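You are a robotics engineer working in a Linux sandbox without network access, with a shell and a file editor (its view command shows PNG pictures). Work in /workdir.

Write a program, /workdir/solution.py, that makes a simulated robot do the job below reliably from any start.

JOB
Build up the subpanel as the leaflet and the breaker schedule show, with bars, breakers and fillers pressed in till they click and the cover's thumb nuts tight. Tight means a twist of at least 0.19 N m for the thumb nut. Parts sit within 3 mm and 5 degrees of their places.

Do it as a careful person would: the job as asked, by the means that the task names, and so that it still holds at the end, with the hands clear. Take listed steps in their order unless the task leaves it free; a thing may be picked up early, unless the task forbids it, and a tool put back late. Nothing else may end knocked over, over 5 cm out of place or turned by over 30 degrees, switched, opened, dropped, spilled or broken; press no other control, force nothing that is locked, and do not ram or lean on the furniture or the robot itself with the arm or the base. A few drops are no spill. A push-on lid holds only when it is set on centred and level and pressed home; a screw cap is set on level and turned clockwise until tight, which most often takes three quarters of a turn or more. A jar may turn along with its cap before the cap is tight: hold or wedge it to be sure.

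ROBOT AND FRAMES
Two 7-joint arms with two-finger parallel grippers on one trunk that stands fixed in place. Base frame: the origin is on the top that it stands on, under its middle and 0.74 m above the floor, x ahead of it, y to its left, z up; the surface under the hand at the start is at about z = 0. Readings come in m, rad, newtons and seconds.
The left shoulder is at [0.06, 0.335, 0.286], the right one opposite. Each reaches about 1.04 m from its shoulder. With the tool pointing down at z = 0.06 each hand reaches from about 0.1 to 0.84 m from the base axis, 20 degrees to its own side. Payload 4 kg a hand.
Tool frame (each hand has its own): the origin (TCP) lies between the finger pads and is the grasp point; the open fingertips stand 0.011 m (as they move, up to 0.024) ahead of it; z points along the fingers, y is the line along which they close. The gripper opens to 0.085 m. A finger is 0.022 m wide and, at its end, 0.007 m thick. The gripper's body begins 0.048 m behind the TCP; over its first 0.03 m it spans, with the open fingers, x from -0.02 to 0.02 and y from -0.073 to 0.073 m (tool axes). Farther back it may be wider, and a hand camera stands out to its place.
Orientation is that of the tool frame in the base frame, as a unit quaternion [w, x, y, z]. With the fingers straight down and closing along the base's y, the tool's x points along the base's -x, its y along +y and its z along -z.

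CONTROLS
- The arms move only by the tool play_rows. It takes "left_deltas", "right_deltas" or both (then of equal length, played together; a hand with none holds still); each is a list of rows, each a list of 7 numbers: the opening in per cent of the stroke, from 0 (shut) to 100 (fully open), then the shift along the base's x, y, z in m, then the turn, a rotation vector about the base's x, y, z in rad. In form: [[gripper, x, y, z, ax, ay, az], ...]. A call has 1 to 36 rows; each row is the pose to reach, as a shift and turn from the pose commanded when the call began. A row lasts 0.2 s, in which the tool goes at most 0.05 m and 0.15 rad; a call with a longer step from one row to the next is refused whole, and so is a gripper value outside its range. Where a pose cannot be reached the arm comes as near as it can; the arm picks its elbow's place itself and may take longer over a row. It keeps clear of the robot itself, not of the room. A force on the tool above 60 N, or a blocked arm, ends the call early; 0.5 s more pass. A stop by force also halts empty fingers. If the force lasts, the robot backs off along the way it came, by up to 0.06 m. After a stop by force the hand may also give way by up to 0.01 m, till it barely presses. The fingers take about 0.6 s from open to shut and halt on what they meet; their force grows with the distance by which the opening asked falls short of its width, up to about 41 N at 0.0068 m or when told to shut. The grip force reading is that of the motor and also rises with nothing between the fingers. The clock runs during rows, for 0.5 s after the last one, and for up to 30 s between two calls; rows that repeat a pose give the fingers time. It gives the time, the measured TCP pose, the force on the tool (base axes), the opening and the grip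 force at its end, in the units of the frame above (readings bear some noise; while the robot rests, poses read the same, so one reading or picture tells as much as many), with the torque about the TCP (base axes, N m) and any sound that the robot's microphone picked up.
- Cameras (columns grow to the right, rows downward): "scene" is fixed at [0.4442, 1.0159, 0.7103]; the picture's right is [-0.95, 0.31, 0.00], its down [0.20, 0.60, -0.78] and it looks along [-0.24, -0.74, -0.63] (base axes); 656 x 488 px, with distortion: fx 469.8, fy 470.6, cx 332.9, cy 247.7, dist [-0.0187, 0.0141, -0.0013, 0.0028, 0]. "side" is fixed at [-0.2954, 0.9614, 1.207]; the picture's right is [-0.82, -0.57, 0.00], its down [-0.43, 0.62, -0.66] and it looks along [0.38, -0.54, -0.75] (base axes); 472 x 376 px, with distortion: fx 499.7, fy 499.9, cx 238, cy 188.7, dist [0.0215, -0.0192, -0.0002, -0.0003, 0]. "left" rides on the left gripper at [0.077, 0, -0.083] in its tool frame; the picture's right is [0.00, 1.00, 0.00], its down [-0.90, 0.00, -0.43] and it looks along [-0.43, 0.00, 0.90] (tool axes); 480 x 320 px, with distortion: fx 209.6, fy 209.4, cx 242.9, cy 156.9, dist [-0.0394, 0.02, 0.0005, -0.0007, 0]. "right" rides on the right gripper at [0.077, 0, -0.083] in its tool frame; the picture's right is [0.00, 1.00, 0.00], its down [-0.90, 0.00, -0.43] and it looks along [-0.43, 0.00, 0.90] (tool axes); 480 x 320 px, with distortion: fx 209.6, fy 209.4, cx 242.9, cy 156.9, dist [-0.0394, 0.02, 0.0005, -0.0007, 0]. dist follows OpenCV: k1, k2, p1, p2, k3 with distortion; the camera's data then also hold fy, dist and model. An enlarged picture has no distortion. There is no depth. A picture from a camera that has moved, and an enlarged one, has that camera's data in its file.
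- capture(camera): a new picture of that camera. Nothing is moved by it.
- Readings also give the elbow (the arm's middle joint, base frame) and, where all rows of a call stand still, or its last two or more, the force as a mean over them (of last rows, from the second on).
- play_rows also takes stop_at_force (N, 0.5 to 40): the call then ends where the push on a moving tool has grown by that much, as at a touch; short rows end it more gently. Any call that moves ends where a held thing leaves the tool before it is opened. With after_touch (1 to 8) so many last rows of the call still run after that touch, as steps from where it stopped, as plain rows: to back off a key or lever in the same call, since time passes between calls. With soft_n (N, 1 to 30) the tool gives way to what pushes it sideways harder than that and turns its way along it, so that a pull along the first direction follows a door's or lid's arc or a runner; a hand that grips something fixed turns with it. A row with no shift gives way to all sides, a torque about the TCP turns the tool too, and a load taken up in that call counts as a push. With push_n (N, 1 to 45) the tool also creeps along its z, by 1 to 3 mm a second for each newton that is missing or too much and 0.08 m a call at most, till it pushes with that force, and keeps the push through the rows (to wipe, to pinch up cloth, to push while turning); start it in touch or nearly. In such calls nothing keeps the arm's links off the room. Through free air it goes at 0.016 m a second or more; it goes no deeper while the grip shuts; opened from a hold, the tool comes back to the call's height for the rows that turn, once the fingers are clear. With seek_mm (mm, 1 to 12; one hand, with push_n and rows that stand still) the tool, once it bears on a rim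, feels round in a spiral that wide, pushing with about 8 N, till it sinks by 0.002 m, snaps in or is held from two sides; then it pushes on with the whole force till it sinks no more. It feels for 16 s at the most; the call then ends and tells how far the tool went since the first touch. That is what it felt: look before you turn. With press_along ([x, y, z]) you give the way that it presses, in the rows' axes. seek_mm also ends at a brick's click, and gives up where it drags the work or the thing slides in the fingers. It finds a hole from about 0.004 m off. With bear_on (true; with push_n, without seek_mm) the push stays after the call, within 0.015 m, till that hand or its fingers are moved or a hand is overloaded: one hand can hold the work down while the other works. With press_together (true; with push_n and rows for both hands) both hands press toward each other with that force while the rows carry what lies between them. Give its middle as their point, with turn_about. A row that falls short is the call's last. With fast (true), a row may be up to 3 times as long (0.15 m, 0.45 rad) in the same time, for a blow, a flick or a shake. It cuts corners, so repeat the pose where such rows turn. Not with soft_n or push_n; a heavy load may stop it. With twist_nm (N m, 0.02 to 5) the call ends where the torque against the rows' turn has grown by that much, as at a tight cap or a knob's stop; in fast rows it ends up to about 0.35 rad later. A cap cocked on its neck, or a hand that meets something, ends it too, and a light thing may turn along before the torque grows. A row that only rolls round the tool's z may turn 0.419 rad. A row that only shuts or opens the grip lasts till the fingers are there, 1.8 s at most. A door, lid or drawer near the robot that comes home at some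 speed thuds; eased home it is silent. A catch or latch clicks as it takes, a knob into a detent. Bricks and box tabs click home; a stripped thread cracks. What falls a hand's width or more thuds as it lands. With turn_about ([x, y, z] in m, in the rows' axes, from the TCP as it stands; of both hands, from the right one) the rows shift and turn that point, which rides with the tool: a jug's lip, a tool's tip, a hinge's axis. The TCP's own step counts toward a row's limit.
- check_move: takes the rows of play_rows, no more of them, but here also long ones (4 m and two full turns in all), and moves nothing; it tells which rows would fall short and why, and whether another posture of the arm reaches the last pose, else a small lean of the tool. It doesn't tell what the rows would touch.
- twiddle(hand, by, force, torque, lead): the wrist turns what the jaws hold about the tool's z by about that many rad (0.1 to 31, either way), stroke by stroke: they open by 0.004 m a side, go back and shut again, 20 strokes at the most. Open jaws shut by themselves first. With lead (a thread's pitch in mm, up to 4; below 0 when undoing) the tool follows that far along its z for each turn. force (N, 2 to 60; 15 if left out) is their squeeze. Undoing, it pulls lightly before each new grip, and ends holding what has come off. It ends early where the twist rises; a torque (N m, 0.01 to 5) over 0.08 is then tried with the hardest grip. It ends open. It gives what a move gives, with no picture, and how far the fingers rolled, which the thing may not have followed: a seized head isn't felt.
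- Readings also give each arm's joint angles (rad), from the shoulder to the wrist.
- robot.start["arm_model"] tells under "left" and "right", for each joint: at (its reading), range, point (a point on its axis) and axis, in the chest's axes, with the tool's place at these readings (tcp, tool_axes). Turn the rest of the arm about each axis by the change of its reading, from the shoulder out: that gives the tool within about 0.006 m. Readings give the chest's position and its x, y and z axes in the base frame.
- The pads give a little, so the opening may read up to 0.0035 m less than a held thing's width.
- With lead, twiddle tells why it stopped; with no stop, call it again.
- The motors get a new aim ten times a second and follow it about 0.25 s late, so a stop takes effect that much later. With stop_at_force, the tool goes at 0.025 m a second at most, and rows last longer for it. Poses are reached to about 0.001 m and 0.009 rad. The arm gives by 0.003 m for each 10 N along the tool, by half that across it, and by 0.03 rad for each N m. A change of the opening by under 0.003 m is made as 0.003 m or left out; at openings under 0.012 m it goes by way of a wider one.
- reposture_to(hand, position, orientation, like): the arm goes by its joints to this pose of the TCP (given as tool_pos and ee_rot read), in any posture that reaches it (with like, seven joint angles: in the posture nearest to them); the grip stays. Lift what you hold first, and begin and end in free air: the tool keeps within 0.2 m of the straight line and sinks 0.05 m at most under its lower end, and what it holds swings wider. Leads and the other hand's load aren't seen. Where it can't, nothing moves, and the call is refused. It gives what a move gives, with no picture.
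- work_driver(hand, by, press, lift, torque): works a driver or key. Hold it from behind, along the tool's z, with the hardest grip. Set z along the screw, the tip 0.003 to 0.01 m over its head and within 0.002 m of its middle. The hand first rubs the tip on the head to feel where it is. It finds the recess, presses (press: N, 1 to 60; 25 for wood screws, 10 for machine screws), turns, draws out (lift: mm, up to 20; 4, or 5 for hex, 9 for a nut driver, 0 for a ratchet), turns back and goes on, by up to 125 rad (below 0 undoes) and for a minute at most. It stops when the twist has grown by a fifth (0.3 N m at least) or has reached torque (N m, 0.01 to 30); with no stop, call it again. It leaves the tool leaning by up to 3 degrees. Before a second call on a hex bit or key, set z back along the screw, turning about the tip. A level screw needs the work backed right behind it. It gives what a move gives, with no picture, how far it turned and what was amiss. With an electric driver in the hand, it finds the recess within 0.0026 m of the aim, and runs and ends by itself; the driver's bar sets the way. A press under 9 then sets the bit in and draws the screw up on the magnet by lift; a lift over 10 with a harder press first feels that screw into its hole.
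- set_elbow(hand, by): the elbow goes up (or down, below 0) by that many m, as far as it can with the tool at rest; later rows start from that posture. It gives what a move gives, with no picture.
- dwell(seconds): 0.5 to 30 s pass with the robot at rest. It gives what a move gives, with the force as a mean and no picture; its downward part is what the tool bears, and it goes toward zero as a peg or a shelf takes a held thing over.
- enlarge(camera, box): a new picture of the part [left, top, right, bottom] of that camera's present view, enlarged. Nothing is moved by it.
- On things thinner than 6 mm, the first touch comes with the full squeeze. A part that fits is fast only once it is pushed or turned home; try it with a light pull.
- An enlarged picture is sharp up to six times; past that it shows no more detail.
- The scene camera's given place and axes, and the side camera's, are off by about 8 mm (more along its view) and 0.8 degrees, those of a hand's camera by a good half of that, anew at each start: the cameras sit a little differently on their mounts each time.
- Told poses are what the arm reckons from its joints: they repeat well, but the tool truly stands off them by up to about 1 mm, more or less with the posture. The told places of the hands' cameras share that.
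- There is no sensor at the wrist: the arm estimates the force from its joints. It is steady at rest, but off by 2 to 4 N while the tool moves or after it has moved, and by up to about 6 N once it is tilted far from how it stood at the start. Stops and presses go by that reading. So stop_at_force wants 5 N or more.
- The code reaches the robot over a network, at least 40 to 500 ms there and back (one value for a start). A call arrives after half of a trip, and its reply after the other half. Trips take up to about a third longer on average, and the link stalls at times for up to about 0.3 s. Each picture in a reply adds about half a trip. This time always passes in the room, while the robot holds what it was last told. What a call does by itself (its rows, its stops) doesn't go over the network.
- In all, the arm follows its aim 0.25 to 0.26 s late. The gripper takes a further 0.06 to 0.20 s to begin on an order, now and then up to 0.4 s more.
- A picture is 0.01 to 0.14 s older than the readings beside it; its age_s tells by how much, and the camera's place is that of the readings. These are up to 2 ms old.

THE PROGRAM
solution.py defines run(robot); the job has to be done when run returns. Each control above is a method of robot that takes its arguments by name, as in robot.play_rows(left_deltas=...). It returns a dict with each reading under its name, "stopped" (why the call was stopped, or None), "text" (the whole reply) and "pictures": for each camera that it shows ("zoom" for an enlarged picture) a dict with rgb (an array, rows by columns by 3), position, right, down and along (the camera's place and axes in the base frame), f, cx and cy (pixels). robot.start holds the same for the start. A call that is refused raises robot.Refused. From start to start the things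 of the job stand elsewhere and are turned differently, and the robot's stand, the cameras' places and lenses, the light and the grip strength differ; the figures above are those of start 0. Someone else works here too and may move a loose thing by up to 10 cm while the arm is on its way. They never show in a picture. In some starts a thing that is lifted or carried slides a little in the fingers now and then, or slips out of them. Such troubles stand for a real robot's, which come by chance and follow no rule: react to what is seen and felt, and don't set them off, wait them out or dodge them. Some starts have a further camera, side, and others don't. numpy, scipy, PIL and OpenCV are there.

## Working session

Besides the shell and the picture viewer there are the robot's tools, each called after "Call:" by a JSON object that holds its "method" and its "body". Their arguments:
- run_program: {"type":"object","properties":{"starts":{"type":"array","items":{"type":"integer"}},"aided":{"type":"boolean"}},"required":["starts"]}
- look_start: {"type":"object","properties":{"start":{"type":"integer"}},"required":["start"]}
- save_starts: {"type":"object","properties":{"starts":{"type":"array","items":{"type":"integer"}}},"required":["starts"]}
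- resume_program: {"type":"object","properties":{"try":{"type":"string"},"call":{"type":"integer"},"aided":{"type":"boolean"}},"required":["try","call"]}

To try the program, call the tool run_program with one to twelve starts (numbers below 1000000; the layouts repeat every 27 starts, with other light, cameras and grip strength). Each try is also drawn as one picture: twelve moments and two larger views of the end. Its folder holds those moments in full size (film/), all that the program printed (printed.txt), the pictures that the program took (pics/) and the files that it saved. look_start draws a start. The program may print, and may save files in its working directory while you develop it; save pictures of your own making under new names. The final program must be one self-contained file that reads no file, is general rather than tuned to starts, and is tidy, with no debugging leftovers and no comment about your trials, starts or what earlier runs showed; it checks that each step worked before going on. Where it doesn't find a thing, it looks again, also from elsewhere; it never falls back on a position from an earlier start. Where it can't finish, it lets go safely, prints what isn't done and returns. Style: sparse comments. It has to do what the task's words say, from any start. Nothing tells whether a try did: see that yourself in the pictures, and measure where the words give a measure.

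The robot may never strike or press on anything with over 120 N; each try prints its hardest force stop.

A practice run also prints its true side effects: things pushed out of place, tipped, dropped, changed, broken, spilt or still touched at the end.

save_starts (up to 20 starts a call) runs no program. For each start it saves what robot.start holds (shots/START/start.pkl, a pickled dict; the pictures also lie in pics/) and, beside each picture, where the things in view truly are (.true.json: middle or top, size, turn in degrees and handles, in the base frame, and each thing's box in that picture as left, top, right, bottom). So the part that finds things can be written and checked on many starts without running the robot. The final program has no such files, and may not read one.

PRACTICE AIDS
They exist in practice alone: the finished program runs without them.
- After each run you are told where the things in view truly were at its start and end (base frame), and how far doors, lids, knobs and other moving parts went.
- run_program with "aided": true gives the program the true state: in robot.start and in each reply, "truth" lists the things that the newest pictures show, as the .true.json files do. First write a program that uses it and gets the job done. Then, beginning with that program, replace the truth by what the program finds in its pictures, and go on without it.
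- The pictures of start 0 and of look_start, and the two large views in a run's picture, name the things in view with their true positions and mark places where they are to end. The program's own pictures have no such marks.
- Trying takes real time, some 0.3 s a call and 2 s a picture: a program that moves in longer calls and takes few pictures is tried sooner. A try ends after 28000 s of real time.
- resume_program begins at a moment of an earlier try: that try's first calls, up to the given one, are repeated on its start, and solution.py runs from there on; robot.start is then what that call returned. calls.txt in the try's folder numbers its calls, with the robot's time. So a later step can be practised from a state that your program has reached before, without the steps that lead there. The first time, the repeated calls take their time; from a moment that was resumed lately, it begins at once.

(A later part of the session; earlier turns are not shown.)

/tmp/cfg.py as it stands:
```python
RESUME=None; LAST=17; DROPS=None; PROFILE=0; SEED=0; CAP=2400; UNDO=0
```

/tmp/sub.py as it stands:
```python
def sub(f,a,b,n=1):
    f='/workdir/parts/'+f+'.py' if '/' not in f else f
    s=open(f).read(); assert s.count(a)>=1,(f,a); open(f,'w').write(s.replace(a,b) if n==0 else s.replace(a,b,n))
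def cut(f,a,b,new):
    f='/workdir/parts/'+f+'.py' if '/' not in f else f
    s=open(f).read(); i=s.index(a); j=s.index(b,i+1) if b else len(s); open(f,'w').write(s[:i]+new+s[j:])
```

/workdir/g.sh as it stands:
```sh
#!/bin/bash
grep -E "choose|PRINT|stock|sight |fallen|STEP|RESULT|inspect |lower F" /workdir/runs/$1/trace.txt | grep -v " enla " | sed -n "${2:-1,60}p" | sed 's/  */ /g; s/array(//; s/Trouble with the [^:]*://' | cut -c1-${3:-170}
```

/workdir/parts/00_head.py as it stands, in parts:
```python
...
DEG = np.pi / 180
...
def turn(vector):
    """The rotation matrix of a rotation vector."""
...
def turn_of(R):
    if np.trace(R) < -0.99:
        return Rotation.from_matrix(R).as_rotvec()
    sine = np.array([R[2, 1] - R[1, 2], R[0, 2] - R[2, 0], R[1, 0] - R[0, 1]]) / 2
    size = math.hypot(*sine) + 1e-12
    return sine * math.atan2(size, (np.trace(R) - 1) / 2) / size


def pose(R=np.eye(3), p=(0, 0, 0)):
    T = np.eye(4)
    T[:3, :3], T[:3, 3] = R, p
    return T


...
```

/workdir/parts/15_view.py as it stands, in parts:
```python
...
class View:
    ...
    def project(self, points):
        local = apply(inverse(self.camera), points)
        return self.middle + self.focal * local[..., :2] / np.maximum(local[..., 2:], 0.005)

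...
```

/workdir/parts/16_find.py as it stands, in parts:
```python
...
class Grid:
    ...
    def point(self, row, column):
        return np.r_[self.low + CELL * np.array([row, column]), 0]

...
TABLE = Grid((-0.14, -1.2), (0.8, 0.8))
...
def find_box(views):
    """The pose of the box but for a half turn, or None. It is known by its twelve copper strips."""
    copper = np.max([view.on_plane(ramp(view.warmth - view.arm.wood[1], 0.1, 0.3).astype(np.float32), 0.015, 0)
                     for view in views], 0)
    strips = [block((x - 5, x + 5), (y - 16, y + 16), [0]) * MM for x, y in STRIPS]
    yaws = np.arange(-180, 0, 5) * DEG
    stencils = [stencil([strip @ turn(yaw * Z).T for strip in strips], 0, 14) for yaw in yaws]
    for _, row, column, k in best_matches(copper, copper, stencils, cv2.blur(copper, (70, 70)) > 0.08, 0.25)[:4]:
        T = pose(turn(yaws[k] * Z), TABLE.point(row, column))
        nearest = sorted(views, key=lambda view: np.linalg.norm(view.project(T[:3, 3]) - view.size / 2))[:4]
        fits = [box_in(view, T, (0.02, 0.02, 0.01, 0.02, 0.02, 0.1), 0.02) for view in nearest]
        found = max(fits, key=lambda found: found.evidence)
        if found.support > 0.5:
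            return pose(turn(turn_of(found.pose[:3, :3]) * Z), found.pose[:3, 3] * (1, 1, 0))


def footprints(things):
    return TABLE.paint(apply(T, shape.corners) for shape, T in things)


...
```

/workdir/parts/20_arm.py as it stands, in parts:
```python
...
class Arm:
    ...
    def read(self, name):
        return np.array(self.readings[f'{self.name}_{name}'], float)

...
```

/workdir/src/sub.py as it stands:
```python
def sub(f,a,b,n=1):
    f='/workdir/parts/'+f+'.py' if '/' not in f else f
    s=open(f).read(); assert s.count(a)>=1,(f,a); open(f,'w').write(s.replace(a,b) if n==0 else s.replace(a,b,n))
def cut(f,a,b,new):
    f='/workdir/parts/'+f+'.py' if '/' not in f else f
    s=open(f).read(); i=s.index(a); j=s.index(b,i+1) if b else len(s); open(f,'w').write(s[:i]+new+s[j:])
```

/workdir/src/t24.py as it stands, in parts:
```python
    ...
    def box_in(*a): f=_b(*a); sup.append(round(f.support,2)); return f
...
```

View /workdir/v/a.png

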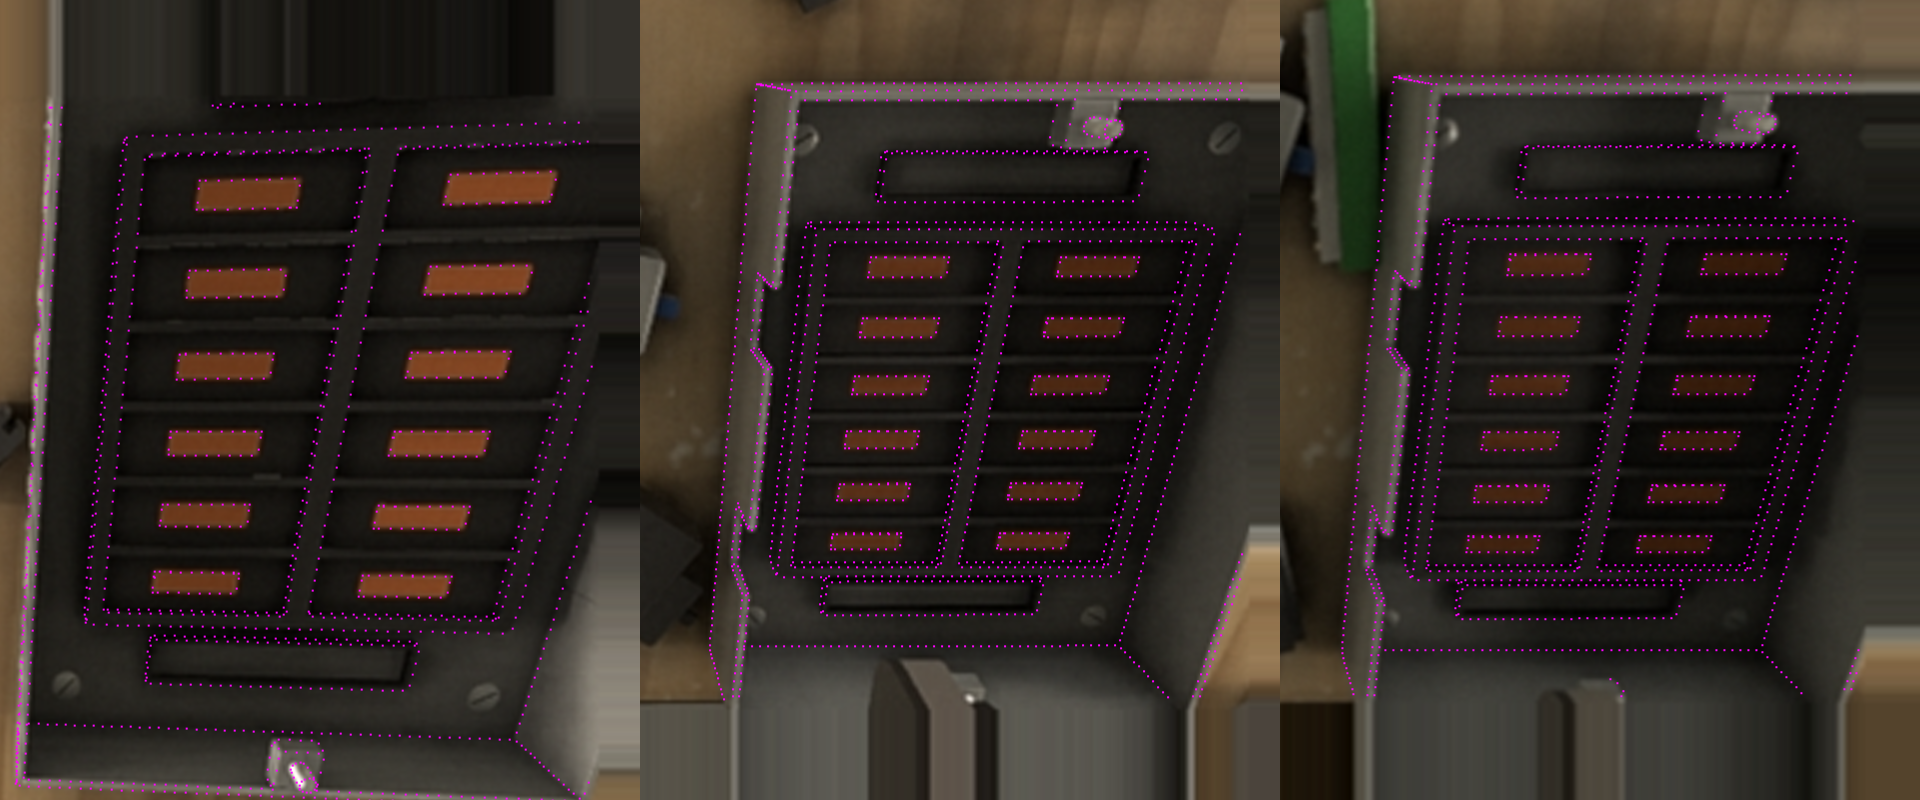

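```bash
cd /workdir; python3 - <<'EOF'
exec(open('/workdir/src/sub.py').read())
cut('16_find',"        T = pose(turn(yaws[k] * Z), TABLE.point(row, column))\n        nearest","def footprints(",'''        place = TABLE.point(row, column)
        nearest = sorted(views, key=lambda view: np.linalg.norm(view.project(place) - view.size / 2))[:3]
        for off, view in itertools.product(np.array([0, 3, -3, 6, -6, 9, -9]) * DEG, nearest):
            found = box_in(view, pose(turn((yaws[k] + off) * Z), place), (0.02, 0.02, 0.01, 0.02, 0.02, 0.1), 0.02)
            if found.support > 0.6:
                return pose(turn(turn_of(found.pose[:3, :3]) * Z), found.pose[:3, 3] * (1, 1, 0))


''')
EOF
OMP_NUM_THREADS=1 timeout 570 python3 src/t24.py runs/030_start{48,97} runs/027_start{33,49} & OMP_NUM_THREADS=1 timeout 570 python3 src/t24.py runs/02[01]_start{14,15,16,17,18,19,20,21,22,23,24,25,26} 2>&1 | cut -c1-200 | head -20; wait
```

```text
030_start48 16s [0.38, 0.39, 0.41, 0.36, 0.36, 0.36, 0.79] (array([ 270., -528.]), np.float64(-89.5)) 
030_start97 1s [0.74] (array([ 313., -579.]), np.float64(-90.4)) 
027_start33 1s [0.72] (array([ 318., -479.]), np.float64(-89.6)) ev [10202.  9454.] wins 12/12 minsup 0.67 err [[0.0, -3.0, 2.0], [-3.0, -1.0, -5.0]]
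027_start49 4s [0.69] (array([ 325., -375.]), np.float64(-89.8)) ev [10639.  9885.] wins 12/12 minsup 0.69 err [[1.0, -1.0, -4.0], [4.0, -1.0, -4.0]]
020_start14 2s [0.82] (array([317., 117.]), np.float64(-89.8)) ev [11773. 10979.] wins 12/12 minsup 0.78 err [[5.0, 3.0, -1.0], [-0.0, 2.0, -6.0]]
020_start15 2s [0.83] (array([ 321., -276.]), np.float64(-89.9)) ev [11670. 10914.] wins 12/12 minsup 0.77 err [[4.0, -3.0, 3.0], [1.0, -2.0, -5.0]]
020_start16 2s [0.82] (array([ 319., -585.]), np.float64(-89.8)) ev [11713. 10906.] wins 12/12 minsup 0.74 err [[2.0, 3.0, 2.0], [-3.0, -1.0, 6.0]]
020_start17 2s [0.8] (array([320.,  21.]), np.float64(-90.3)) ev [11658. 10905.] wins 12/12 minsup 0.78 err [[-2.0, 0.0, -2.0], [-3.0, -2.0, 4.0]]
020_start18 4s [0.64] (array([ 323., -530.]), np.float64(-89.6)) ev [8789. 8128.] wins 12/12 minsup 0.62 err [[-2.0, -3.0, -1.0], [3.0, -1.0, -3.0]]
021_start18 5s [0.6, 0.63] (array([ 324., -530.]), np.float64(-89.7)) ev [8760. 8101.] wins 12/12 minsup 0.62 err [[-2.0, -3.0, -0.0], [3.0, -1.0, -3.0]]
020_start19 2s [0.81] (array([ 272., -531.]), np.float64(-90.3)) ev [10182.  9401.] wins 12/12 minsup 0.61 err [[3.0, 4.0, 2.0], [2.0, 0.0, -1.0]]
021_start19 1s [0.8] (array([ 272., -531.]), np.float64(-90.4)) ev [10174.  9429.] wins 12/12 minsup 0.62 err [[3.0, 4.0, 1.0], [2.0, 0.0, -0.0]]
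020_start20 2s [0.68] (array([ 322., -275.]), np.float64(-90.0)) ev [10002.  9320.] wins 12/12 minsup 0.65 err [[-2.0, -2.0, 5.0], [-2.0, -3.0, 1.0]]
020_start21 2s [0.84] (array([ 269., -530.]), np.float64(-90.3)) ev [11370. 10607.] wins 12/12 minsup 0.75 err [[-1.0, 3.0, 1.0], [-2.0, -2.0, -2.0]]
021_start22 3s [0.73] (array([ 321., -379.]), np.float64(-90.0)) ev [10526.  9790.] wins 12/12 minsup 0.73 err [[0.0, -1.0, 5.0], [1.0, -3.0, 1.0]]
021_start23 1s [0.76] (array([320.,  18.]), np.float64(-90.3)) ev [11538. 10724.] wins 12/12 minsup 0.76 err [[-2.0, 0.0, -6.0], [-0.0, -0.0, -1.0]]
021_start24 1s [0.82] (array([321., 120.]), np.float64(-89.9)) ev [10948. 10352.] wins 12/12 minsup 0.72 err [[-2.0, 2.0, 4.0], [-3.0, -1.0, -3.0]]
021_start25 1s [0.75] (array([317., 124.]), np.float64(-90.6)) ev [11056. 10343.] wins 12/12 minsup 0.71 err [[-1.0, -0.0, 2.0], [-1.0, 2.0, 9.0]]
021_start26 1s [0.82] (array([319., 116.]), np.float64(-89.8)) ev [12030. 11257.] wins 12/12 minsup 0.74 err [[-1.0, 0.0, -4.0], [-5.0, 3.0, -2.0]]
```

```bash
cd /workdir; ./g.sh 030_start100 1,400 150 | grep -v "^ sight .* score 1.[5-9]" | sed -n 8,120p; tail -n2 runs/030_start{100,60}/trace.txt
```

```text
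 inspect True cable entry [-0.5 -0.2 0. 0.2 -0.1 0. ] support 0.79 | seat true-est [-0.8 1.3 0.4] z0.044 tilt 0 yaw 90.0
 STEP 2 neutral bar
 choose ('neutral bar', [ 0.1 , -0.16, 0.01]), 'pass', 'left')
 STEP 3 ground bar
 choose ('15 A breaker', [ 0.44, -0.64, 0.01]), 'set down', 'right')
 sight 15 A breaker [ 0.1 1. 0.1 -0. -0. 0.6] score 1.45 true-est [-0. 0.9 -0.6] z0.012 tilt 90 yaw -16.0
 choose ('ground bar', [ 0.39, -0.64, 0.01]), 'drag', 'right')
 sight ground bar [0. 0. 0. 0. 0. 0.] the ground bar is not where it was true-est [0.2 1.2 0.1] z0.007 tilt 90 yaw 9.0
 PRINT  the ground bar is not where it was
 stock missing {'ground bar': 1} []
 stock missing {'ground bar': 1} []
 fallen ground bar 18s [110.42 118.54 14.48] up [ 0.42 -0.27 -0.87] support 0.68 true-est [ 4.2 0.4 -7.5] z0.007 tilt 90 yaw 9.0
 choose there is no way to take the ground bar
 PRINT  there is no way to take the ground bar
 stock missing {'ground bar': 1} []
 stock missing {'ground bar': 1} []
 fallen ground bar 18s not found
 fallen ground bar 16s not found
 fallen ground bar 14s [110.76 122.63 6.77] up [1. 0. 0.1] support 0.81 true-est [0.1 0.7 0.2] z0.007 tilt 90 yaw 9.0
 choose ('ground bar', [ 0.39, -0.64, 0.01]), 'set down', 'right')
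 sight ground bar [0. 0. 0. 0. 0. 0.] the ground bar is not where it was true-est [0.1 0.7 0.2] z0.007 tilt 90 yaw 9.0
 PRINT  the ground bar is not where it was
 stock missing {'ground bar': 1} []
 stock missing {'ground bar': 1} []
 fallen ground bar 17s not found
 fallen ground bar 13s [111.02 122.36 6.61] up [1. 0. 0.05] support 0.65 true-est [0.4 1. 0.4] z0.007 tilt 90 yaw 9.0
 choose ('ground bar', [ 0.39, -0.64, 0.01]), 'set down', 'right')
 sight ground bar [ 0.6 -0.1 0.2 0.2 0.4 0. ] score 0.65 true-est [-0.2 1. 0.3] z0.007 tilt 90 yaw 9.0
 PRINT  the fingers missed the ground bar
 stock missing {'ground bar': 1} []
 stock missing {} [('gr', 406, -637, 7, 1.39)]
 choose ('ground bar', [ 0.41, -0.64, 0.01]), 'pass', 'right')
 PRINT  the ground bar slipped out of the fingers
 stock missing {} [('gr', 442, -698, 7, 1.51)]
 choose ('ground bar', [ 0.44, -0.7 , 0.01]), 'pass', 'right')
 PRINT  the other hand missed the ground bar
 choose ('ground bar', [ 0.44, -0.7 , 0.01]), 'pass', 'right')
 PRINT  the ground bar slipped out of the fingers
 stock missing {'ground bar': 1} []
 stock missing {'ground bar': 1} []
 fallen ground bar 19s not found
 fallen ground bar 20s [-259.42 145.55 10.5 ] up [-1. -0. 0.02] support 0.66 true-est [ 0.4 -0.5 -0.4] z0.01 tilt 90 yaw -138.0
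 choose ('ground bar', [ 0.42, -0.27, 0.01]), 'pass', 'right')
 sight ground bar [ 1.4 -2.7 0.2 0.2 -0.3 -0. ] score 0.73 true-est [-1.1 2.2 -0.5] z0.01 tilt 90 yaw -138.0
 choose ('ground bar', [ 0.1 , -0.14, 0.01]), 'seat', 'right')
 STEP 4 60 A breaker
 choose ('60 A breaker', [ 0.4 , -0.76, 0.03]), 'set down', 'right')
 choose ('60 A breaker', [ 0.39, -0.74, 0.04]), 'seat', 'right')
 lower False gap 4.3
 STEP 5 15 A breaker
 choose ('15 A breaker', [ 0.1 , -0.65, 0.01]), 'set down', 'right')
 choose ('15 A breaker', [ 0.39, -0.74, 0.04]), 'seat', 'right')
 STEP 6 20 A breaker
 choose ('20 A breaker', [ 0.44, -0.45, 0.01]), 'set down', 'right')
 choose ('20 A breaker', [ 0.32, -0.74, 0.01]), 'set down', 'right')
 choose ('20 A breaker', [ 0.39, -0.74, 0.04]), 'seat', 'right')
 PRINT  the 20 A breaker slipped out of the fingers
 stock missing {} [('20', 389, -747, 35, 1.46)]
 choose ('20 A breaker', [ 0.39, -0.75, 0.04]), 'seat', 'right')
 STEP 7 10 A breaker
 choose ('10 A breaker', [ 0.09, -0.89, 0.01]), 'set down', 'right')
 choose ('10 A breaker', [ 0.32, -0.74, 0.04]), 'seat', 'right')
 STEP 8 20 A breaker
 choose ('20 A breaker', [ 0.21, -0.74, 0.01]), 'set down', 'right')
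 choose ('20 A breaker', [ 0.34, -0.74, 0.04]), 'seat', 'right')
 STEP 9 30 A breaker
 choose ('30 A breaker', [ 0.48, -0.9 , 0.03]), 'set down', 'right')
 choose ('30 A breaker', [ 0.27, -0.74, 0.03]), 'set down', 'right')
 sight 30 A breaker [ 0.7 -0.3 -0.6 0. -0. -0.2] score 1.46 true-est [-0.7 0.4 0.5] z0.025 tilt 90 yaw 180.0
 choose ('30 A breaker', [ 0.27, -0.74, 0.04]), 'seat', 'right')
 STEP 10 15 A breaker
 choose ('15 A breaker', [ 0.21, -1.04, 0.01]), 'set down', 'right')
 choose ('15 A breaker', [ 0.27, -0.74, 0.01]), 'set down', 'right')
 choose ('15 A breaker', [ 0.27, -0.74, 0.04]), 'seat', 'right')
 STEP 11 20 A breaker
 choose ('20 A breaker', [-0.01, -0.69, 0.01]), 'set down', 'right')
 choose ('20 A breaker', [ 0.27, -0.74, 0.01]), 'set down', 'right')
 choose ('20 A breaker', [ 0.34, -0.74, 0.04]), 'seat', 'right')
 PRINT  the 20 A breaker slipped out of the fingers
 stock missing {} [('20', 350, -837, 12, 1.55)]
 choose ('20 A breaker', [ 0.35, -0.84, 0.01]), 'set down', 'right')
 PRINT  the 20 A breaker slipped out of the fingers
 stock missing {} [('20', 375, -796, 12, 1.64)]
 choose ('20 A breaker', [ 0.38, -0.8 , 0.01]), 'set down', 'right')
 choose ('20 A breaker', [ 0.27, -0.74, 0.04]), 'seat', 'right')
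 STEP 12 cover
 choose ('cover', [ 0.35, -0.26, 0.01]), 'seat', 'right')
 PRINT  the cover slipped out of the fingers
 stock missing {'cover': 1} []
 stock missing {'cover': 1} []
 fallen cover 16s not found
 fallen cover 13s not found
 fallen cover 14s not found
 fallen cover 12s [-180.26 81.77 55.4 ] up [-0. 0.39 0.92] support 0.78 true-est [ 0.1 1.7 -0.3] z0.055 tilt 23 yaw 150.0
 choose ('cover', [ 0.35, -0.35, 0.06]), 'seat', 'right')
 sight cover [ 0.4 0.3 -0.2 -0.1 -0. 0. ] score 0.78 true-est [-0.3 1.4 -0.1] z0.055 tilt 23 yaw 150.0
 inspect True cover [ 0. 0. 0.1 0. -0.1 0.1] support 0.74 | seat true-est [0.3 1. 0.5] z0.077 tilt 0 yaw -90.0
 STEP 13 filler
 choose ('filler', [ 0.11, -0.76, 0.01]), 'seat', 'right')
 PRINT  the filler slipped out of the fingers
 stock missing {} [('fi', 220, -696, 11, 1.63)]
 choose ('filler', [ 0.22, -0.7 , 0.01]), 'set down', 'right')
 choose ('filler', [ 0.27, -0.74, 0.01]), 'seat', 'right')
 sight filler [ 0. 1.2 0.1 -0. -0. 0.6] score 1.38 true-est [-1. 0.8 0.5] z0.012 tilt 0 yaw 1.0
 STEP 14 filler
 choose ('filler', [ 0.21, -0.89, 0.01]), 'seat', 'right')
 STEP 15 thumb nut
 choose ('thumb nut', [ 0.1 , -0.56, 0.01]), 'set down', 'right')
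 choose ('thumb nut', [ 0.27, -0.74, 0.01]), 'seat', 'right')
 STEP 16 thumb nut
 choose ('thumb nut', [ 0.37, -0.9 , 0.01]), 'seat', 'right')
 PRINT  the thumb nut slipped out of the fingers
 stock missing {} [('th', 321, -776, 7, 1.67)]
==> runs/030_start100/trace.txt <==
    cpu 488
    real 1784 1298

==> runs/030_start60/trace.txt <==
    cpu 165
    real 1247 1077
```

```bash
cd /workdir && wc -l parts/* && cat mk.sh dev.sh && ls runs | tail -20
```

```text
    96 parts/00_head.py
   193 parts/10_shapes.py
   223 parts/15_view.py
   223 parts/16_find.py
   188 parts/20_arm.py
    44 parts/25_calib.py
   103 parts/30_table.py
   104 parts/35_strays.py
   308 parts/40_plan.py
    15 parts/45_steps.py
   211 parts/50_hands.py
   156 parts/60_work.py
   230 parts/70_build.py
  2094 total
#!/bin/bash
cd /workdir; for f in parts/*.py; do cat $f; echo; echo; done > solution.py; for f in "$@"; do cat $f >> solution.py; done; python3 -m py_compile solution.py; date
#!/bin/bash
echo "RESUME=${1:-None}; LAST=${2:-17}; DROPS=${3:-None}; PROFILE=${4:-0}; SEED=${5:-0}; CAP=${6:-2400}; UNDO=${7:-0}" > /tmp/cfg.py; /workdir/mk.sh src/dev_head.py /tmp/cfg.py src/full.py
023_start40
023_start42
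023_start43
023_start45
023_start46
024_start35
025_start31
026_start35
026_start46
027_start33
027_start49
027_start70
027_start73
028_start37
028_start76
029_start37
030_start100
030_start48
030_start60
030_start97
```

```bash
cd /workdir && cat parts/00_head* parts/10_shapes* parts/15_view*
```

```text
"""Builds up the subpanel: entries and bars, both breaker rows, cover, fillers and thumb nuts.

The hand cameras map the table and fit shape models to what they see. A part that cannot go
straight to its place is first stood upright or moved, the bars by way of the other hand.
Poses are 4 x 4 matrices in metres; the shapes are written in millimetres.
"""
import copy
import itertools
import math
from collections import Counter, namedtuple
from functools import cached_property, lru_cache

import cv2
import numpy as np
from scipy.ndimage import maximum_filter1d
from scipy.optimize import least_squares
from scipy.spatial import ConvexHull
from scipy.spatial.transform import Rotation

MM = 0.001
DEG = np.pi / 180
X, Y, Z = np.eye(3)


class Trouble(Exception):
    """A step did not come out as expected; place tells where to look again."""

    def __init__(self, what, place=None):
        super().__init__(what)
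        self.place = place


# ---------------------------------------------------------------- poses

def turn(vector):
    """The rotation matrix of a rotation vector."""
    x, y, z = map(float, vector)
    angle = math.hypot(x, y, z) + 1e-12
    s, c = math.sin(angle) / angle, (1 - math.cos(angle)) / angle ** 2
    return np.array([[1 - c * (y * y + z * z), c * x * y - s * z, c * x * z + s * y],
                     [c * x * y + s * z, 1 - c * (x * x + z * z), c * y * z - s * x],
                     [c * x * z - s * y, c * y * z + s * x, 1 - c * (x * x + y * y)]])


def turn_of(R):
    if np.trace(R) < -0.99:
        return Rotation.from_matrix(R).as_rotvec()
    sine = np.array([R[2, 1] - R[1, 2], R[0, 2] - R[2, 0], R[1, 0] - R[0, 1]]) / 2
    size = math.hypot(*sine) + 1e-12
    return sine * math.atan2(size, (np.trace(R) - 1) / 2) / size


def pose(R=np.eye(3), p=(0, 0, 0)):
    T = np.eye(4)
    T[:3, :3], T[:3, 3] = R, p
    return T


def inverse(T):
    return pose(T[:3, :3].T, -T[:3, :3].T @ T[:3, 3])


def apply(T, points):
    return points @ T[:3, :3].T + T[:3, 3]


def shifted(T, by):
    return pose(T[:3, :3], T[:3, 3] + by)


def nudged(T, step, centre):
    """T after a shift step[:3] and a turn step[3:] about centre."""
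    R = turn(step[3:])
    return pose(R @ T[:3, :3], centre + R @ (T[:3, 3] - centre) + step[:3])


def step_between(A, B):
    return np.concatenate([B[:3, 3] - A[:3, 3], turn_of(B[:3, :3] @ A[:3, :3].T)])


def unit(v):
    return v / np.linalg.norm(v, axis=-1, keepdims=True)


def wrap(angle):
    return (angle + np.pi) % (2 * np.pi) - np.pi


def heading(angle):
    return np.array([np.cos(angle), np.sin(angle), 0])


def frame(y, z):
    return np.stack([np.cross(y, z), y, z], 1)


# ---------------------------------------------------------------- shapes

def loft(levels, x=0, y=0, sides=4):
    """Corners of a convex solid with a (z, half x, half y) outline at each level."""
    angles = (np.arange(sides) + 0.5) * 2 * np.pi / sides
    ring = np.c_[np.cos(angles), np.sin(angles)] * (np.sqrt(2) if sides == 4 else 1)
    return np.vstack([np.c_[ring * (a, b) + (x, y), np.full(sides, z)] for z, a, b in levels])


def block(xs, ys, zs):
    return np.array(list(itertools.product(xs, ys, zs)), float)


def drum(radius, z0, z1, x=0, y=0, sides=24):
    return loft([(z0, radius, radius), (z1, radius, radius)], x, y, sides)


def ball(points):
    """Middle and radius of a ball round the points."""
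    points = points.T.copy()
    middle = (points.min(1) + points.max(1)) / 2
    return np.append(middle, math.sqrt(((points - middle[:, None]) ** 2).sum(0).max()))


class Shape:
    """A union of convex solids, with points along its edges."""

    def __init__(self, solids, spacing=2.0, most=100):
        self.solids = [solid * MM for solid in solids]
        self.corners = np.vstack(self.solids)
        self.centre, self.radius = ball(self.corners)[:3], ball(self.corners)[3]
        self.balls = np.array([ball(solid) for solid in self.solids])
        self.planes, samples = [], []
        for solid in self.solids:
            hull = ConvexHull(solid)
            self.planes.append(np.unique(hull.equations.round(6), axis=0))
            for i, neighbours in enumerate(hull.neighbors):
                for k, j in enumerate(neighbours):
                    n1, n2 = hull.equations[[i, j], :3]
                    if i < j and n1 @ n2 < 0.9999:
                        a, b = solid[np.delete(hull.simplices[i], k)]
                        count = int(np.clip(np.linalg.norm(b - a) / (spacing * MM), 1, most))
                        samples += [(a + (b - a) * (m + 0.5) / count, unit(b - a), n1, n2)
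                                    for m in range(count)]
        samples = np.array(samples)
        point, _, n1, n2 = samples.transpose(1, 0, 2)
        left, right, out = (self.contains(point + 0.15 * MM * v + 0.002 * MM * (n1 + n2))
                            for v in (n1 - n2, n2 - n1, n1 + n2))
        seam = ((left ^ right) & ~out) | (left & right)
        self.points, self.tangents, self.n1, self.n2 = samples[~seam].transpose(1, 0, 2)
        self.sharp = (self.n1 * self.n2).sum(1) < 0.5

    def joined(self, other, T):
        """This shape with another one fixed to it at T."""
        both, R = copy.copy(self), T[:3, :3]
        both.planes = self.planes + [planes @ inverse(T) for planes in other.planes]
        both.solids = self.solids + [apply(T, solid) for solid in other.solids]
        both.balls = np.array([ball(solid) for solid in both.solids])
        both.points = np.vstack([self.points, apply(T, other.points)])
        both.sharp = np.r_[self.sharp, other.sharp]
        for name in ('tangents', 'n1', 'n2'):
            setattr(both, name, np.vstack([getattr(self, name), getattr(other, name) @ R.T]))
        return both

    def depths(self, points, eye=None):
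        """For each solid near the points or their lines to eye: its faces, and how far outside them the points lie."""
        if len(points):
            around = ball(points)
            offsets, way = self.balls[:, :3] - around[:3], np.zeros(3) if eye is None else eye - around[:3]
            offsets -= np.clip(offsets @ way / (way @ way + 1e-12), 0, 1)[:, None] * way
            columns = np.vstack([points.T, np.ones(len(points))])
            for k in np.flatnonzero(np.linalg.norm(offsets, axis=1) < self.balls[:, 3] + around[3] + 3 * MM):
                yield self.planes[k], self.planes[k] @ columns

    def contains(self, points, margin=0.0):
        inside = np.zeros(len(points), bool)
        for _, depth in self.depths(points):
            inside |= depth.max(0) < margin
        return inside

    def hides(self, points, eye, margin=-0.05 * MM):
        """Which points are hidden from eye by this shape, grown by margin."""
        hidden = np.zeros(len(points), bool)
        for planes, depth in self.depths(points, eye):
            eye_depth = planes[:, :3] @ eye + (planes[:, 3] - margin + 1e-12)
            meet, facing = (margin - depth) / eye_depth[:, None], eye_depth > 0
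            hidden |= meet[~facing].max(0, initial=0) < meet[facing].min(0, initial=np.inf)
        return hidden

    def visible_edges(self, eye):
        """Indices of the edge points seen from eye, and which of them lie on an outline."""
        sight = eye - self.points
        front1, front2 = (sight * self.n1).sum(1) > 0, (sight * self.n2).sum(1) > 0
        seen = np.flatnonzero((front1 ^ front2) | (front1 & front2 & self.sharp))
        seen = seen[~self.hides(self.points[seen], eye)]
        return seen, (front1 ^ front2)[seen]


PITCH, ROW, STUD, HOLDER, NOTCH, RIM = 25.4, 39, 121, 97.9, 50, 61
STRIPS = [((slot - 2.5) * PITCH, y) for y in (-ROW, ROW) for slot in range(6)]


def breaker_solids(poles):
    wide = (poles - 1) * PITCH / 2
    half = 12.4 + wide
    feet = [loft([(0, 9.3, 32.7), (1.8, 11.1, 34.5), (6.01, 11.1, 34.5)], x)
            for x in sorted({-wide, wide})]
    body = loft([(6, half, 38), (43.8, half, 38), (45, half - 1.2, 36.8)])
    nose = loft([(44.99, half, 20), (58, half, 20), (60, half - 2, 18)])
    toggle = block((-4.5 - wide, 4.5 + wide), (-3.9, 3.9), (59.99, 70.7))
    return feet + [body, nose, toggle]


def entry_solids():
    cheeks = [np.vstack([block((-18, 18), (4.1 * s, 6.6 * s), [0]),
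                         block((-19, 19), (2.05 * s, 6.6 * s), (4, 33.7))]) for s in (-1, 1)]
    return cheeks + [block((-15, 15), (-2.06, 2.06), (6, 33.7))]


def cover_solids():
    plate = [block((77.1 * s, 132.5 * s), (-105, 105), (0, 3)) for s in (-1, 1)]
    plate += [block((-77.11, 77.11), ys, (0, 3)) for ys in ((-105, -60), (-18, 18), (60, 105))]
    holes = [drum(3.8, 2.99, 3.2, STUD * s, sides=12) for s in (-1, 1)]
    knob = loft([(2.99, 12, 12), (29, 12, 12), (31, 10, 10)], sides=24)
    return plate + holes + [block((-58, 58), (-99.8, -66.1), (2.99, 3.2)), knob]


def box_solids():
    solids = [block((-132.4, 132.4), (-104.9, 104.9), (0, 3)),
              block((-132.4, 132.4), (-104.9, -102), (2.99, RIM)),
              block((-132.4, 132.4), (102, 104.9), (2.99, 33)),
              block((-34.5, 34.5), (102, 104.9), (32.99, RIM)),
              block((-79.5, 79.5), (-80, 80), (2.99, 14.9)),
              block((-74.61, 74.61), (-4.1, 4.1), (14.89, 20))]
    for s in (-1, 1):
        solids += [block((129.5 * s, 132.4 * s), (-102.01, 102.01), (2.99, RIM)),
                   block((65.5 * s, 132.4 * s), (102, 104.9), (32.99, RIM)),
                   block((114 * s, 129.51 * s), (-8, 8), (49, RIM)),
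                   block((-79.5, 79.5), (73.9 * s, 80 * s), (14.89, 20)),
                   block((74.6 * s, 79.5 * s), (-73.91, 73.91), (14.89, 20)),
                   block((88.5 * s, 107.3 * s), (-52.4, 52.4), (2.99, 9)),
                   drum(3, RIM - 0.01, 75, STUD * s, sides=12)]
    return solids + [block((x - 4, x + 4), (y - 16, y + 16), (14.89, 15.2)) for x, y in STRIPS]


BOX = Shape(box_solids(), 4)
PAN = Shape([block((-79.5, 79.5), (-80, 80), (3, 21))], 50)
SHAPES = {
    'single': Shape(breaker_solids(1)),
    'double': Shape(breaker_solids(2)),
    'bar': Shape([loft([(0, 5.5, 48.5), (1.5, 7, 50), (16, 7, 50)]),
                  block((-4, 4), (-46, 46), (15.99, 23.5))], 1, 26),
    'entry': Shape(entry_solids(), 1),
    'filler': Shape([loft([(0, 10, 18.3), (2, 12, 20.3), (6.51, 12, 20.3)]),
                     block((-12.3, 12.3), (-23.8, 23.8), (6.5, 8.3)),
                     block((-3.9, 3.9), (-14.8, 14.8), (8.29, 22.7))], 1),
    'nut': Shape([drum(8, 0, 5.01), drum(12.7, 5, 15, sides=48), drum(3.2, -0.1, 15.2)], 1),
    'cover': Shape(cover_solids(), 3),
}


def tip_reach(opening):
    """How far the fingertips stand ahead of the TCP."""
    return np.sqrt(0.05715 ** 2 - (opening / 2 - 0.0057) ** 2) - 0.0329


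def finger_solids(opening_mm):
    inner, tip = opening_mm / 2, tip_reach(opening_mm * MM) / MM
    crank_y, crank_z = np.interp(opening_mm, (0, 85), (56, 63)), np.interp(opening_mm, (0, 85), (-62, -86))
    solids = []
    for s in (-1, 1):
        knuckle = block((-13.5, 13.5), s * (inner + np.array([19, 31])), (tip - 56, tip - 44.5))
        crank = block((-17, 17), (s * (crank_y - 6), s * (crank_y + 7)), (crank_z - 7, crank_z + 5))
        root = block((-13.5, 13.5), (s * inner, s * (inner + 14)), (tip - 50, tip - 37.5))
        solids += [block((-11, 11), (s * inner, s * (inner + 7)), (tip - 37.5, tip)),
                   block((-7.5, 7.5), (s * (inner + 7), s * (inner + 13)), (tip - 40, tip - 6.5)),
                   np.vstack([root, knuckle]), np.vstack([knuckle, crank]),
                   np.vstack([root, block((-19.5, 19.5), (s * 6, s * 20), (-82, -72))])]
    return solids


@lru_cache(None)
def finger_shape(opening_mm):
    return Shape(finger_solids(opening_mm), 50)


@lru_cache(None)
def hand_shape(opening_mm):
    palm = np.vstack([block((-12, 12), (-22, 22), [-48]), block((-20, 20), (-42, 42), (-80, -100))])
    camera = np.vstack([block([66], (-15, 15), [-96]), block((86, 97), (-15, 15), [-88]),
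                        block((38, 97), (-15, 15), [-122])])
    return Shape([palm, camera, drum(39, -310, -100, sides=10), block((-53, -28), (-20, 20), (-118, -83)),
                  block((30, 80), (-46, 46), (-166, -140))] + finger_solids(opening_mm), 6)
# ---------------------------------------------------------------- pictures

def ramp(value, low, high):
    return np.clip((value - low) / (high - low), 0, 1)


def disc(radius):
    return cv2.getStructuringElement(cv2.MORPH_ELLIPSE, (2 * radius + 1,) * 2)


def sample(image, uv):
    uv = uv.astype(np.float32)
    if uv.size == 0:
        return np.zeros(uv.shape[:-1] + image.shape[2:])
    values = cv2.remap(image, uv.reshape(len(uv), -1, 2), None, cv2.INTER_LINEAR, None, cv2.BORDER_REPLICATE)
    return values.reshape(uv.shape[:-1] + image.shape[2:])


class View:
    """An enlarged picture of a hand camera. Warmth, the log of red over blue, tells wood from parts."""

    def __init__(self, picture, arm):
        self.arm, self.tool, self.opening = arm, arm.tool, arm.opening
        u, _, v = np.linalg.svd(np.stack([picture[axis] for axis in ('right', 'down', 'along')], 1))
        self.told = pose(u @ v, picture['position'])
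        self.focal, self.middle = picture['f'], np.array([picture['cx'], picture['cy']])
        rgb = picture['rgb'].astype(np.float32)
        self.size = np.array(rgb.shape[1::-1])
        red, green, blue = np.log(cv2.GaussianBlur(rgb, (0, 0), 1) + 3).transpose(2, 0, 1)
        self.brightness, self.warmth, self.greenness = (red + green + blue) / 3, red - blue, green - (red + blue) / 2
        tint = np.log((rgb[..., :1] + 10) / (rgb[..., 2:] + 10))
        self.edge_image = cv2.GaussianBlur(np.dstack([16 * np.sqrt(rgb + 4), 60 * tint]), (0, 0), 0.8)

    @property
    def camera(self):
        return self.told @ self.arm.camera_error

    @cached_property
    def foreground(self):
        warmth, greenness = self.warmth - self.arm.wood[1], self.greenness - self.arm.wood[2]
        dark = ramp(self.arm.wood[0] - self.brightness, 0.3, 0.8)
        mask = np.maximum.reduce([ramp(0.1 * dark - warmth, 0.14, 0.26), ramp(warmth, 0.28, 0.42),
                                  ramp(np.abs(greenness), 0.08, 0.14)]).astype(np.float32)
        return cv2.morphologyEx(mask, cv2.MORPH_CLOSE, np.ones((3, 3)))

    def slopes(self, radius):
        """How well an edge across each of eight directions is borne out within radius of each pixel."""
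        du, dv = (cv2.Sobel(self.edge_image, -1, *order) / 8 for order in ((1, 0), (0, 1)))
        maps = [ramp(np.linalg.norm(du * np.cos(a) + dv * np.sin(a), axis=2), 2, 12)
                for a in np.arange(8, dtype=np.float32) * np.pi / 8]
        return np.array([cv2.GaussianBlur(cv2.dilate(image, disc(int(radius))), (0, 0), 1 + 0.4 * radius)
                         for image in maps])

    def project(self, points):
        local = apply(inverse(self.camera), points)
        return self.middle + self.focal * local[..., :2] / np.maximum(local[..., 2:], 0.005)

    def shows(self, points, border=3):
        uv = self.project(points)
        return ((uv > border) & (uv < self.size - border - 1)).all(-1)

    def on_plane(self, image, height, outside):
        """The image as it lies on the level plane at that height."""
        lens = np.array([[self.focal, 0, self.middle[0]], [0, self.focal, self.middle[1]], [0, 0, 1]])
        cells = np.array([[0, CELL, TABLE.low[0]], [CELL, 0, TABLE.low[1]], [0, 0, height], [0, 0, 1]])
        matrix = lens @ inverse(self.camera)[:3] @ cells
        return cv2.warpPerspective(image, matrix, TABLE.shape[::-1], None, cv2.INTER_LINEAR | cv2.WARP_INVERSE_MAP,
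                                   cv2.BORDER_CONSTANT, outside)

    def silhouette(self, things, grow):
        mask = np.zeros(self.size[::-1], np.uint8)
        for shape, T in things:
            if self.shows(apply(T, shape.corners), -20).any():
                for solid in shape.solids:
                    outline = cv2.convexHull(np.round(self.project(apply(T, solid))).astype(np.int32))
                    cv2.fillConvexPoly(mask, outline, 1)
        return cv2.dilate(mask, disc(grow)) > 0

    def in_sight(self, points, blockers):
        keep = self.shows(points)
        for other, place in [(finger_shape(round(self.opening / MM)), self.tool), *blockers]:
            local = inverse(place)
            keep[keep] = ~other.hides(apply(local, points[keep]), apply(local, self.camera[:3, 3]), 0.7 * MM)
        return keep

    def open_edges(self, shape, T, blockers=()):
        """Indices of the shape's edge points in plain sight, and which of them lie on an outline."""
        seen, outline = shape.visible_edges(apply(inverse(T), self.camera[:3, 3]))
        keep = self.in_sight(apply(T, shape.points[seen]), blockers)
        return seen[keep], outline[keep]

    def normals(self, points, tangents):
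        uv = self.project(points)
        along = unit(self.project(points + 0.1 * MM * tangents) - uv + 1e-9)
        return uv, along[:, ::-1] * (1, -1)

    def nearest_edges(self, uv, normals, radius):
        """How far along each normal the picture's best edge lies, and how strong it is."""
        steps = np.arange(-radius - 1, radius + 1.01, 0.5)
        line, across = uv[:, None] + steps[:, None] * normals[:, None], normals[:, None, ::-1] * (1, -1)
        profile = np.mean([sample(self.edge_image, line + k * across) for k in (-1.5, 0, 1.5)], 0)
        slope = np.linalg.norm(profile[:, 2:] - profile[:, :-2], axis=2)
        before, here, after, steps = slope[:, :-2], slope[:, 1:-1], slope[:, 2:], steps[2:-2]
        merit = np.where((here >= before) & (here > after), here * np.exp(-(steps / radius) ** 2), 0)
        best = np.arange(len(uv)), merit.argmax(1)
        curve = np.minimum(before[best] - 2 * here[best] + after[best], -1e-6)
        offsets = steps[best[1]] + np.clip(0.25 * (before[best] - after[best]) / curve, -0.5, 0.5)
        return offsets, np.where(merit[best] > 0, here[best], 0)


# support is the share of the shape's edges that the pictures bear out; evidence grows with their length.
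Fit = namedtuple('Fit', 'pose support evidence information')


def fit(shape, T, views, spread, search, axes=np.eye(3), blockers=(), lead=0):
    """Moves the shape from T onto the pictures' edges.

    spread tells how far T may be off along and about the axes, search how far away edges are looked for.
    """
    basis = np.kron(np.eye(2), axes)
    prior = basis @ np.diag(np.asarray(spread, float) ** -2) @ basis.T
    first, matches, information = T @ pose(p=shape.centre), np.zeros(1), prior
    T = shifted(T, lead)
    for k, share in enumerate((1, 0.7, 0.45, 0.25, 0.12, 0.05, 0.05)):
        if k in (0, 3):
            seen = [(view, *view.open_edges(shape, T, blockers)) for view in views]
            seen = [entry for entry in seen if len(entry[1]) > 5]
        if not seen:
            break
        centre, terms = apply(T, shape.centre), []
        for view, indices, outline in seen:
            points = apply(T, shape.points[indices])
            uv, normals = view.normals(points, shape.tangents[indices] @ T[:3, :3].T)
            local = apply(inverse(view.camera), points)
            pixel = local[:, 2].mean() / view.focal
            radius, blur = max(2, round(share * search / pixel)), max(0.8, 0.25 * MM / pixel)
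            offsets, strength = view.nearest_edges(uv, normals, radius)
            rate = np.c_[normals, -(normals * local[:, :2]).sum(1) / local[:, 2]] * view.focal / local[:, 2:]
            rate = rate @ view.camera[:3, :3].T
            weight = ramp(strength, 2.5, 10) * np.where(outline, 1, 0.6) * min(1, 40 / len(uv)) / blur ** 2
            terms.append(np.c_[rate, np.cross(points - centre, rate), offsets, weight, strength,
                               np.tile([max(0.3 * radius, 0.75 * blur), blur], (len(uv), 1))])
        terms = np.vstack(terms)
        rates, (offsets, weight, strength, scale, blur) = terms[:, :6], terms[:, 6:].T
        drift, step = step_between(first, T @ pose(p=shape.centre)), np.zeros(6)
        for _ in range(5):
            weighted = rates.T * weight / (1 + ((offsets - rates @ step) / scale) ** 2)
            information = weighted @ rates + prior
            step = np.linalg.solve(information, weighted @ offsets - prior @ drift)
        T = nudged(T, step, centre)
        matches = (np.abs(offsets - rates @ step) < blur) * ramp(strength, 2, 5)
    return Fit(T, float(matches.mean()), (matches - 0.3).sum(), information)


def likeliest(expected, *others):
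    """The expected fit, unless another one is clearly better."""
    best = max(others, key=lambda found: found.evidence)
    return best if best.evidence > 1.1 * expected.evidence + 10 else expected


def search_fit(shape, T, view, spread, reach, blockers=()):
    """A fit for when T may be off by up to reach: it is begun from the best shifts in the picture."""
    indices, _ = view.open_edges(shape, T, blockers)
    uv, normals = view.normals(apply(T, shape.points[indices]), shape.tangents[indices] @ T[:3, :3].T)
    directions = np.round(np.arctan2(normals[:, 1], normals[:, 0]) * 8 / np.pi).astype(int) % 8
    pixel = abs(apply(inverse(view.camera), apply(T, shape.centre))[2]) / view.focal
    steps = np.linspace(-reach, reach, 25) / pixel
    shifts = np.stack(np.meshgrid(steps, steps), -1)
    u, v = np.moveaxis(np.clip(np.round(uv + shifts[:, :, None]).astype(int), 0, view.size - 1), -1, 0)
    scores = view.slopes(min(6, 0.3 * (steps[1] - steps[0])))[directions, v, u].sum(2)
    peaks = scores == cv2.dilate(scores, np.ones((3, 3)))
    moves = shifts[peaks][np.argsort(-scores[peaks])[:3]] * pixel @ view.camera[:3, :2].T
    return max((fit(shape, T, [view], spread, 0.003, blockers=blockers, lead=move) for move in moves),
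               key=lambda found: found.evidence)


def refit(shape, T, view, near, far, reach, blockers=()):
    """A fit with the spread near, unless one with the spread far is clearly better."""
    close = fit(shape, T, [view], near, 0.002, blockers=blockers)
    return close if close.support > 0.85 else likeliest(close, search_fit(shape, T, view, far, reach, blockers))


def outline_match(shape, T, views, blockers=()):
    """Near 1 where the shape's outline parts foreground from wood. Low down, a part may mirror the wood."""
    terms = []
    for view in views:
        indices, outline = view.open_edges(shape, T, blockers)
        indices, eye = indices[outline], view.camera[:3, 3]
        points = apply(T, shape.points[indices])
        out = unit(np.cross(shape.tangents[indices] @ T[:3, :3].T, points - eye))
        out *= np.sign((out * ((shape.n1 + shape.n2)[indices] @ T[:3, :3].T)).sum(1))[:, None]
        inset = np.maximum(2 * MM, 3 * np.linalg.norm(points - eye, axis=1, keepdims=True) / view.focal)
        within, beyond = points - inset * out, points + 2.5 * MM * out
        tests = [(beyond, shape, T)] + [(p, *blocker) for p in (within, beyond) for blocker in blockers]
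        free = ~np.any([other.hides(apply(inverse(place), eye + 1.5 * (p - eye)), apply(inverse(place), eye))
                        for p, other, place in tests], 0)
        inside, outside = (sample(view.foreground, view.project(p[free])) for p in (within, beyond))
        terms.append(np.maximum(inside, 0.6 * ramp(points[free, 2], 0.006, 0.002)) - outside)
    terms = np.concatenate(terms + [[]])
    return terms.sum() / (len(terms) + 5)


def tone(views, shape, T, ranges, blockers):
    """Brightness, warmth and greenness against the wood's, of the faces of a block of the shape (mm)."""
    low, high = np.array(ranges, float).T * MM
    spots = np.array(list(itertools.product((0.3, 0.4, 0.6, 0.7), repeat=3)))
    values, weights = [], []
    for view, axis, side in itertools.product(views, range(3), (0, 1)):
        points = low + (high - low) * np.unique(np.where(np.arange(3) == axis, side, spots), axis=0)
        normal, eye = np.eye(3)[axis] * (2 * side - 1), apply(inverse(T), view.camera[:3, 3])
        points = points[~shape.hides(points + 0.5 * MM * normal, eye) & view.in_sight(apply(T, points), blockers)]
        facing, uv = unit(eye - low) @ normal, view.project(apply(T, points))
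        if facing > 0.3 and len(points):
            values.append(np.median([sample(image, uv) for image in (view.brightness, view.warmth, view.greenness)], 1)
                          - view.arm.wood)
            weights.append(len(points) * facing ** 2 * (1.3 + T[2, :3] @ normal) ** 2)
    return np.average(values, 0, weights) if values else np.full(3, np.nan)


def wood_tone(views):
    pixels = np.vstack([np.dstack([view.brightness, view.warmth, view.greenness])[::4, ::4].reshape(-1, 3)
                        for view in views])
    return np.median(pixels[pixels[:, 1] > np.percentile(pixels[:, 1], 8) + 0.3], 0)
```

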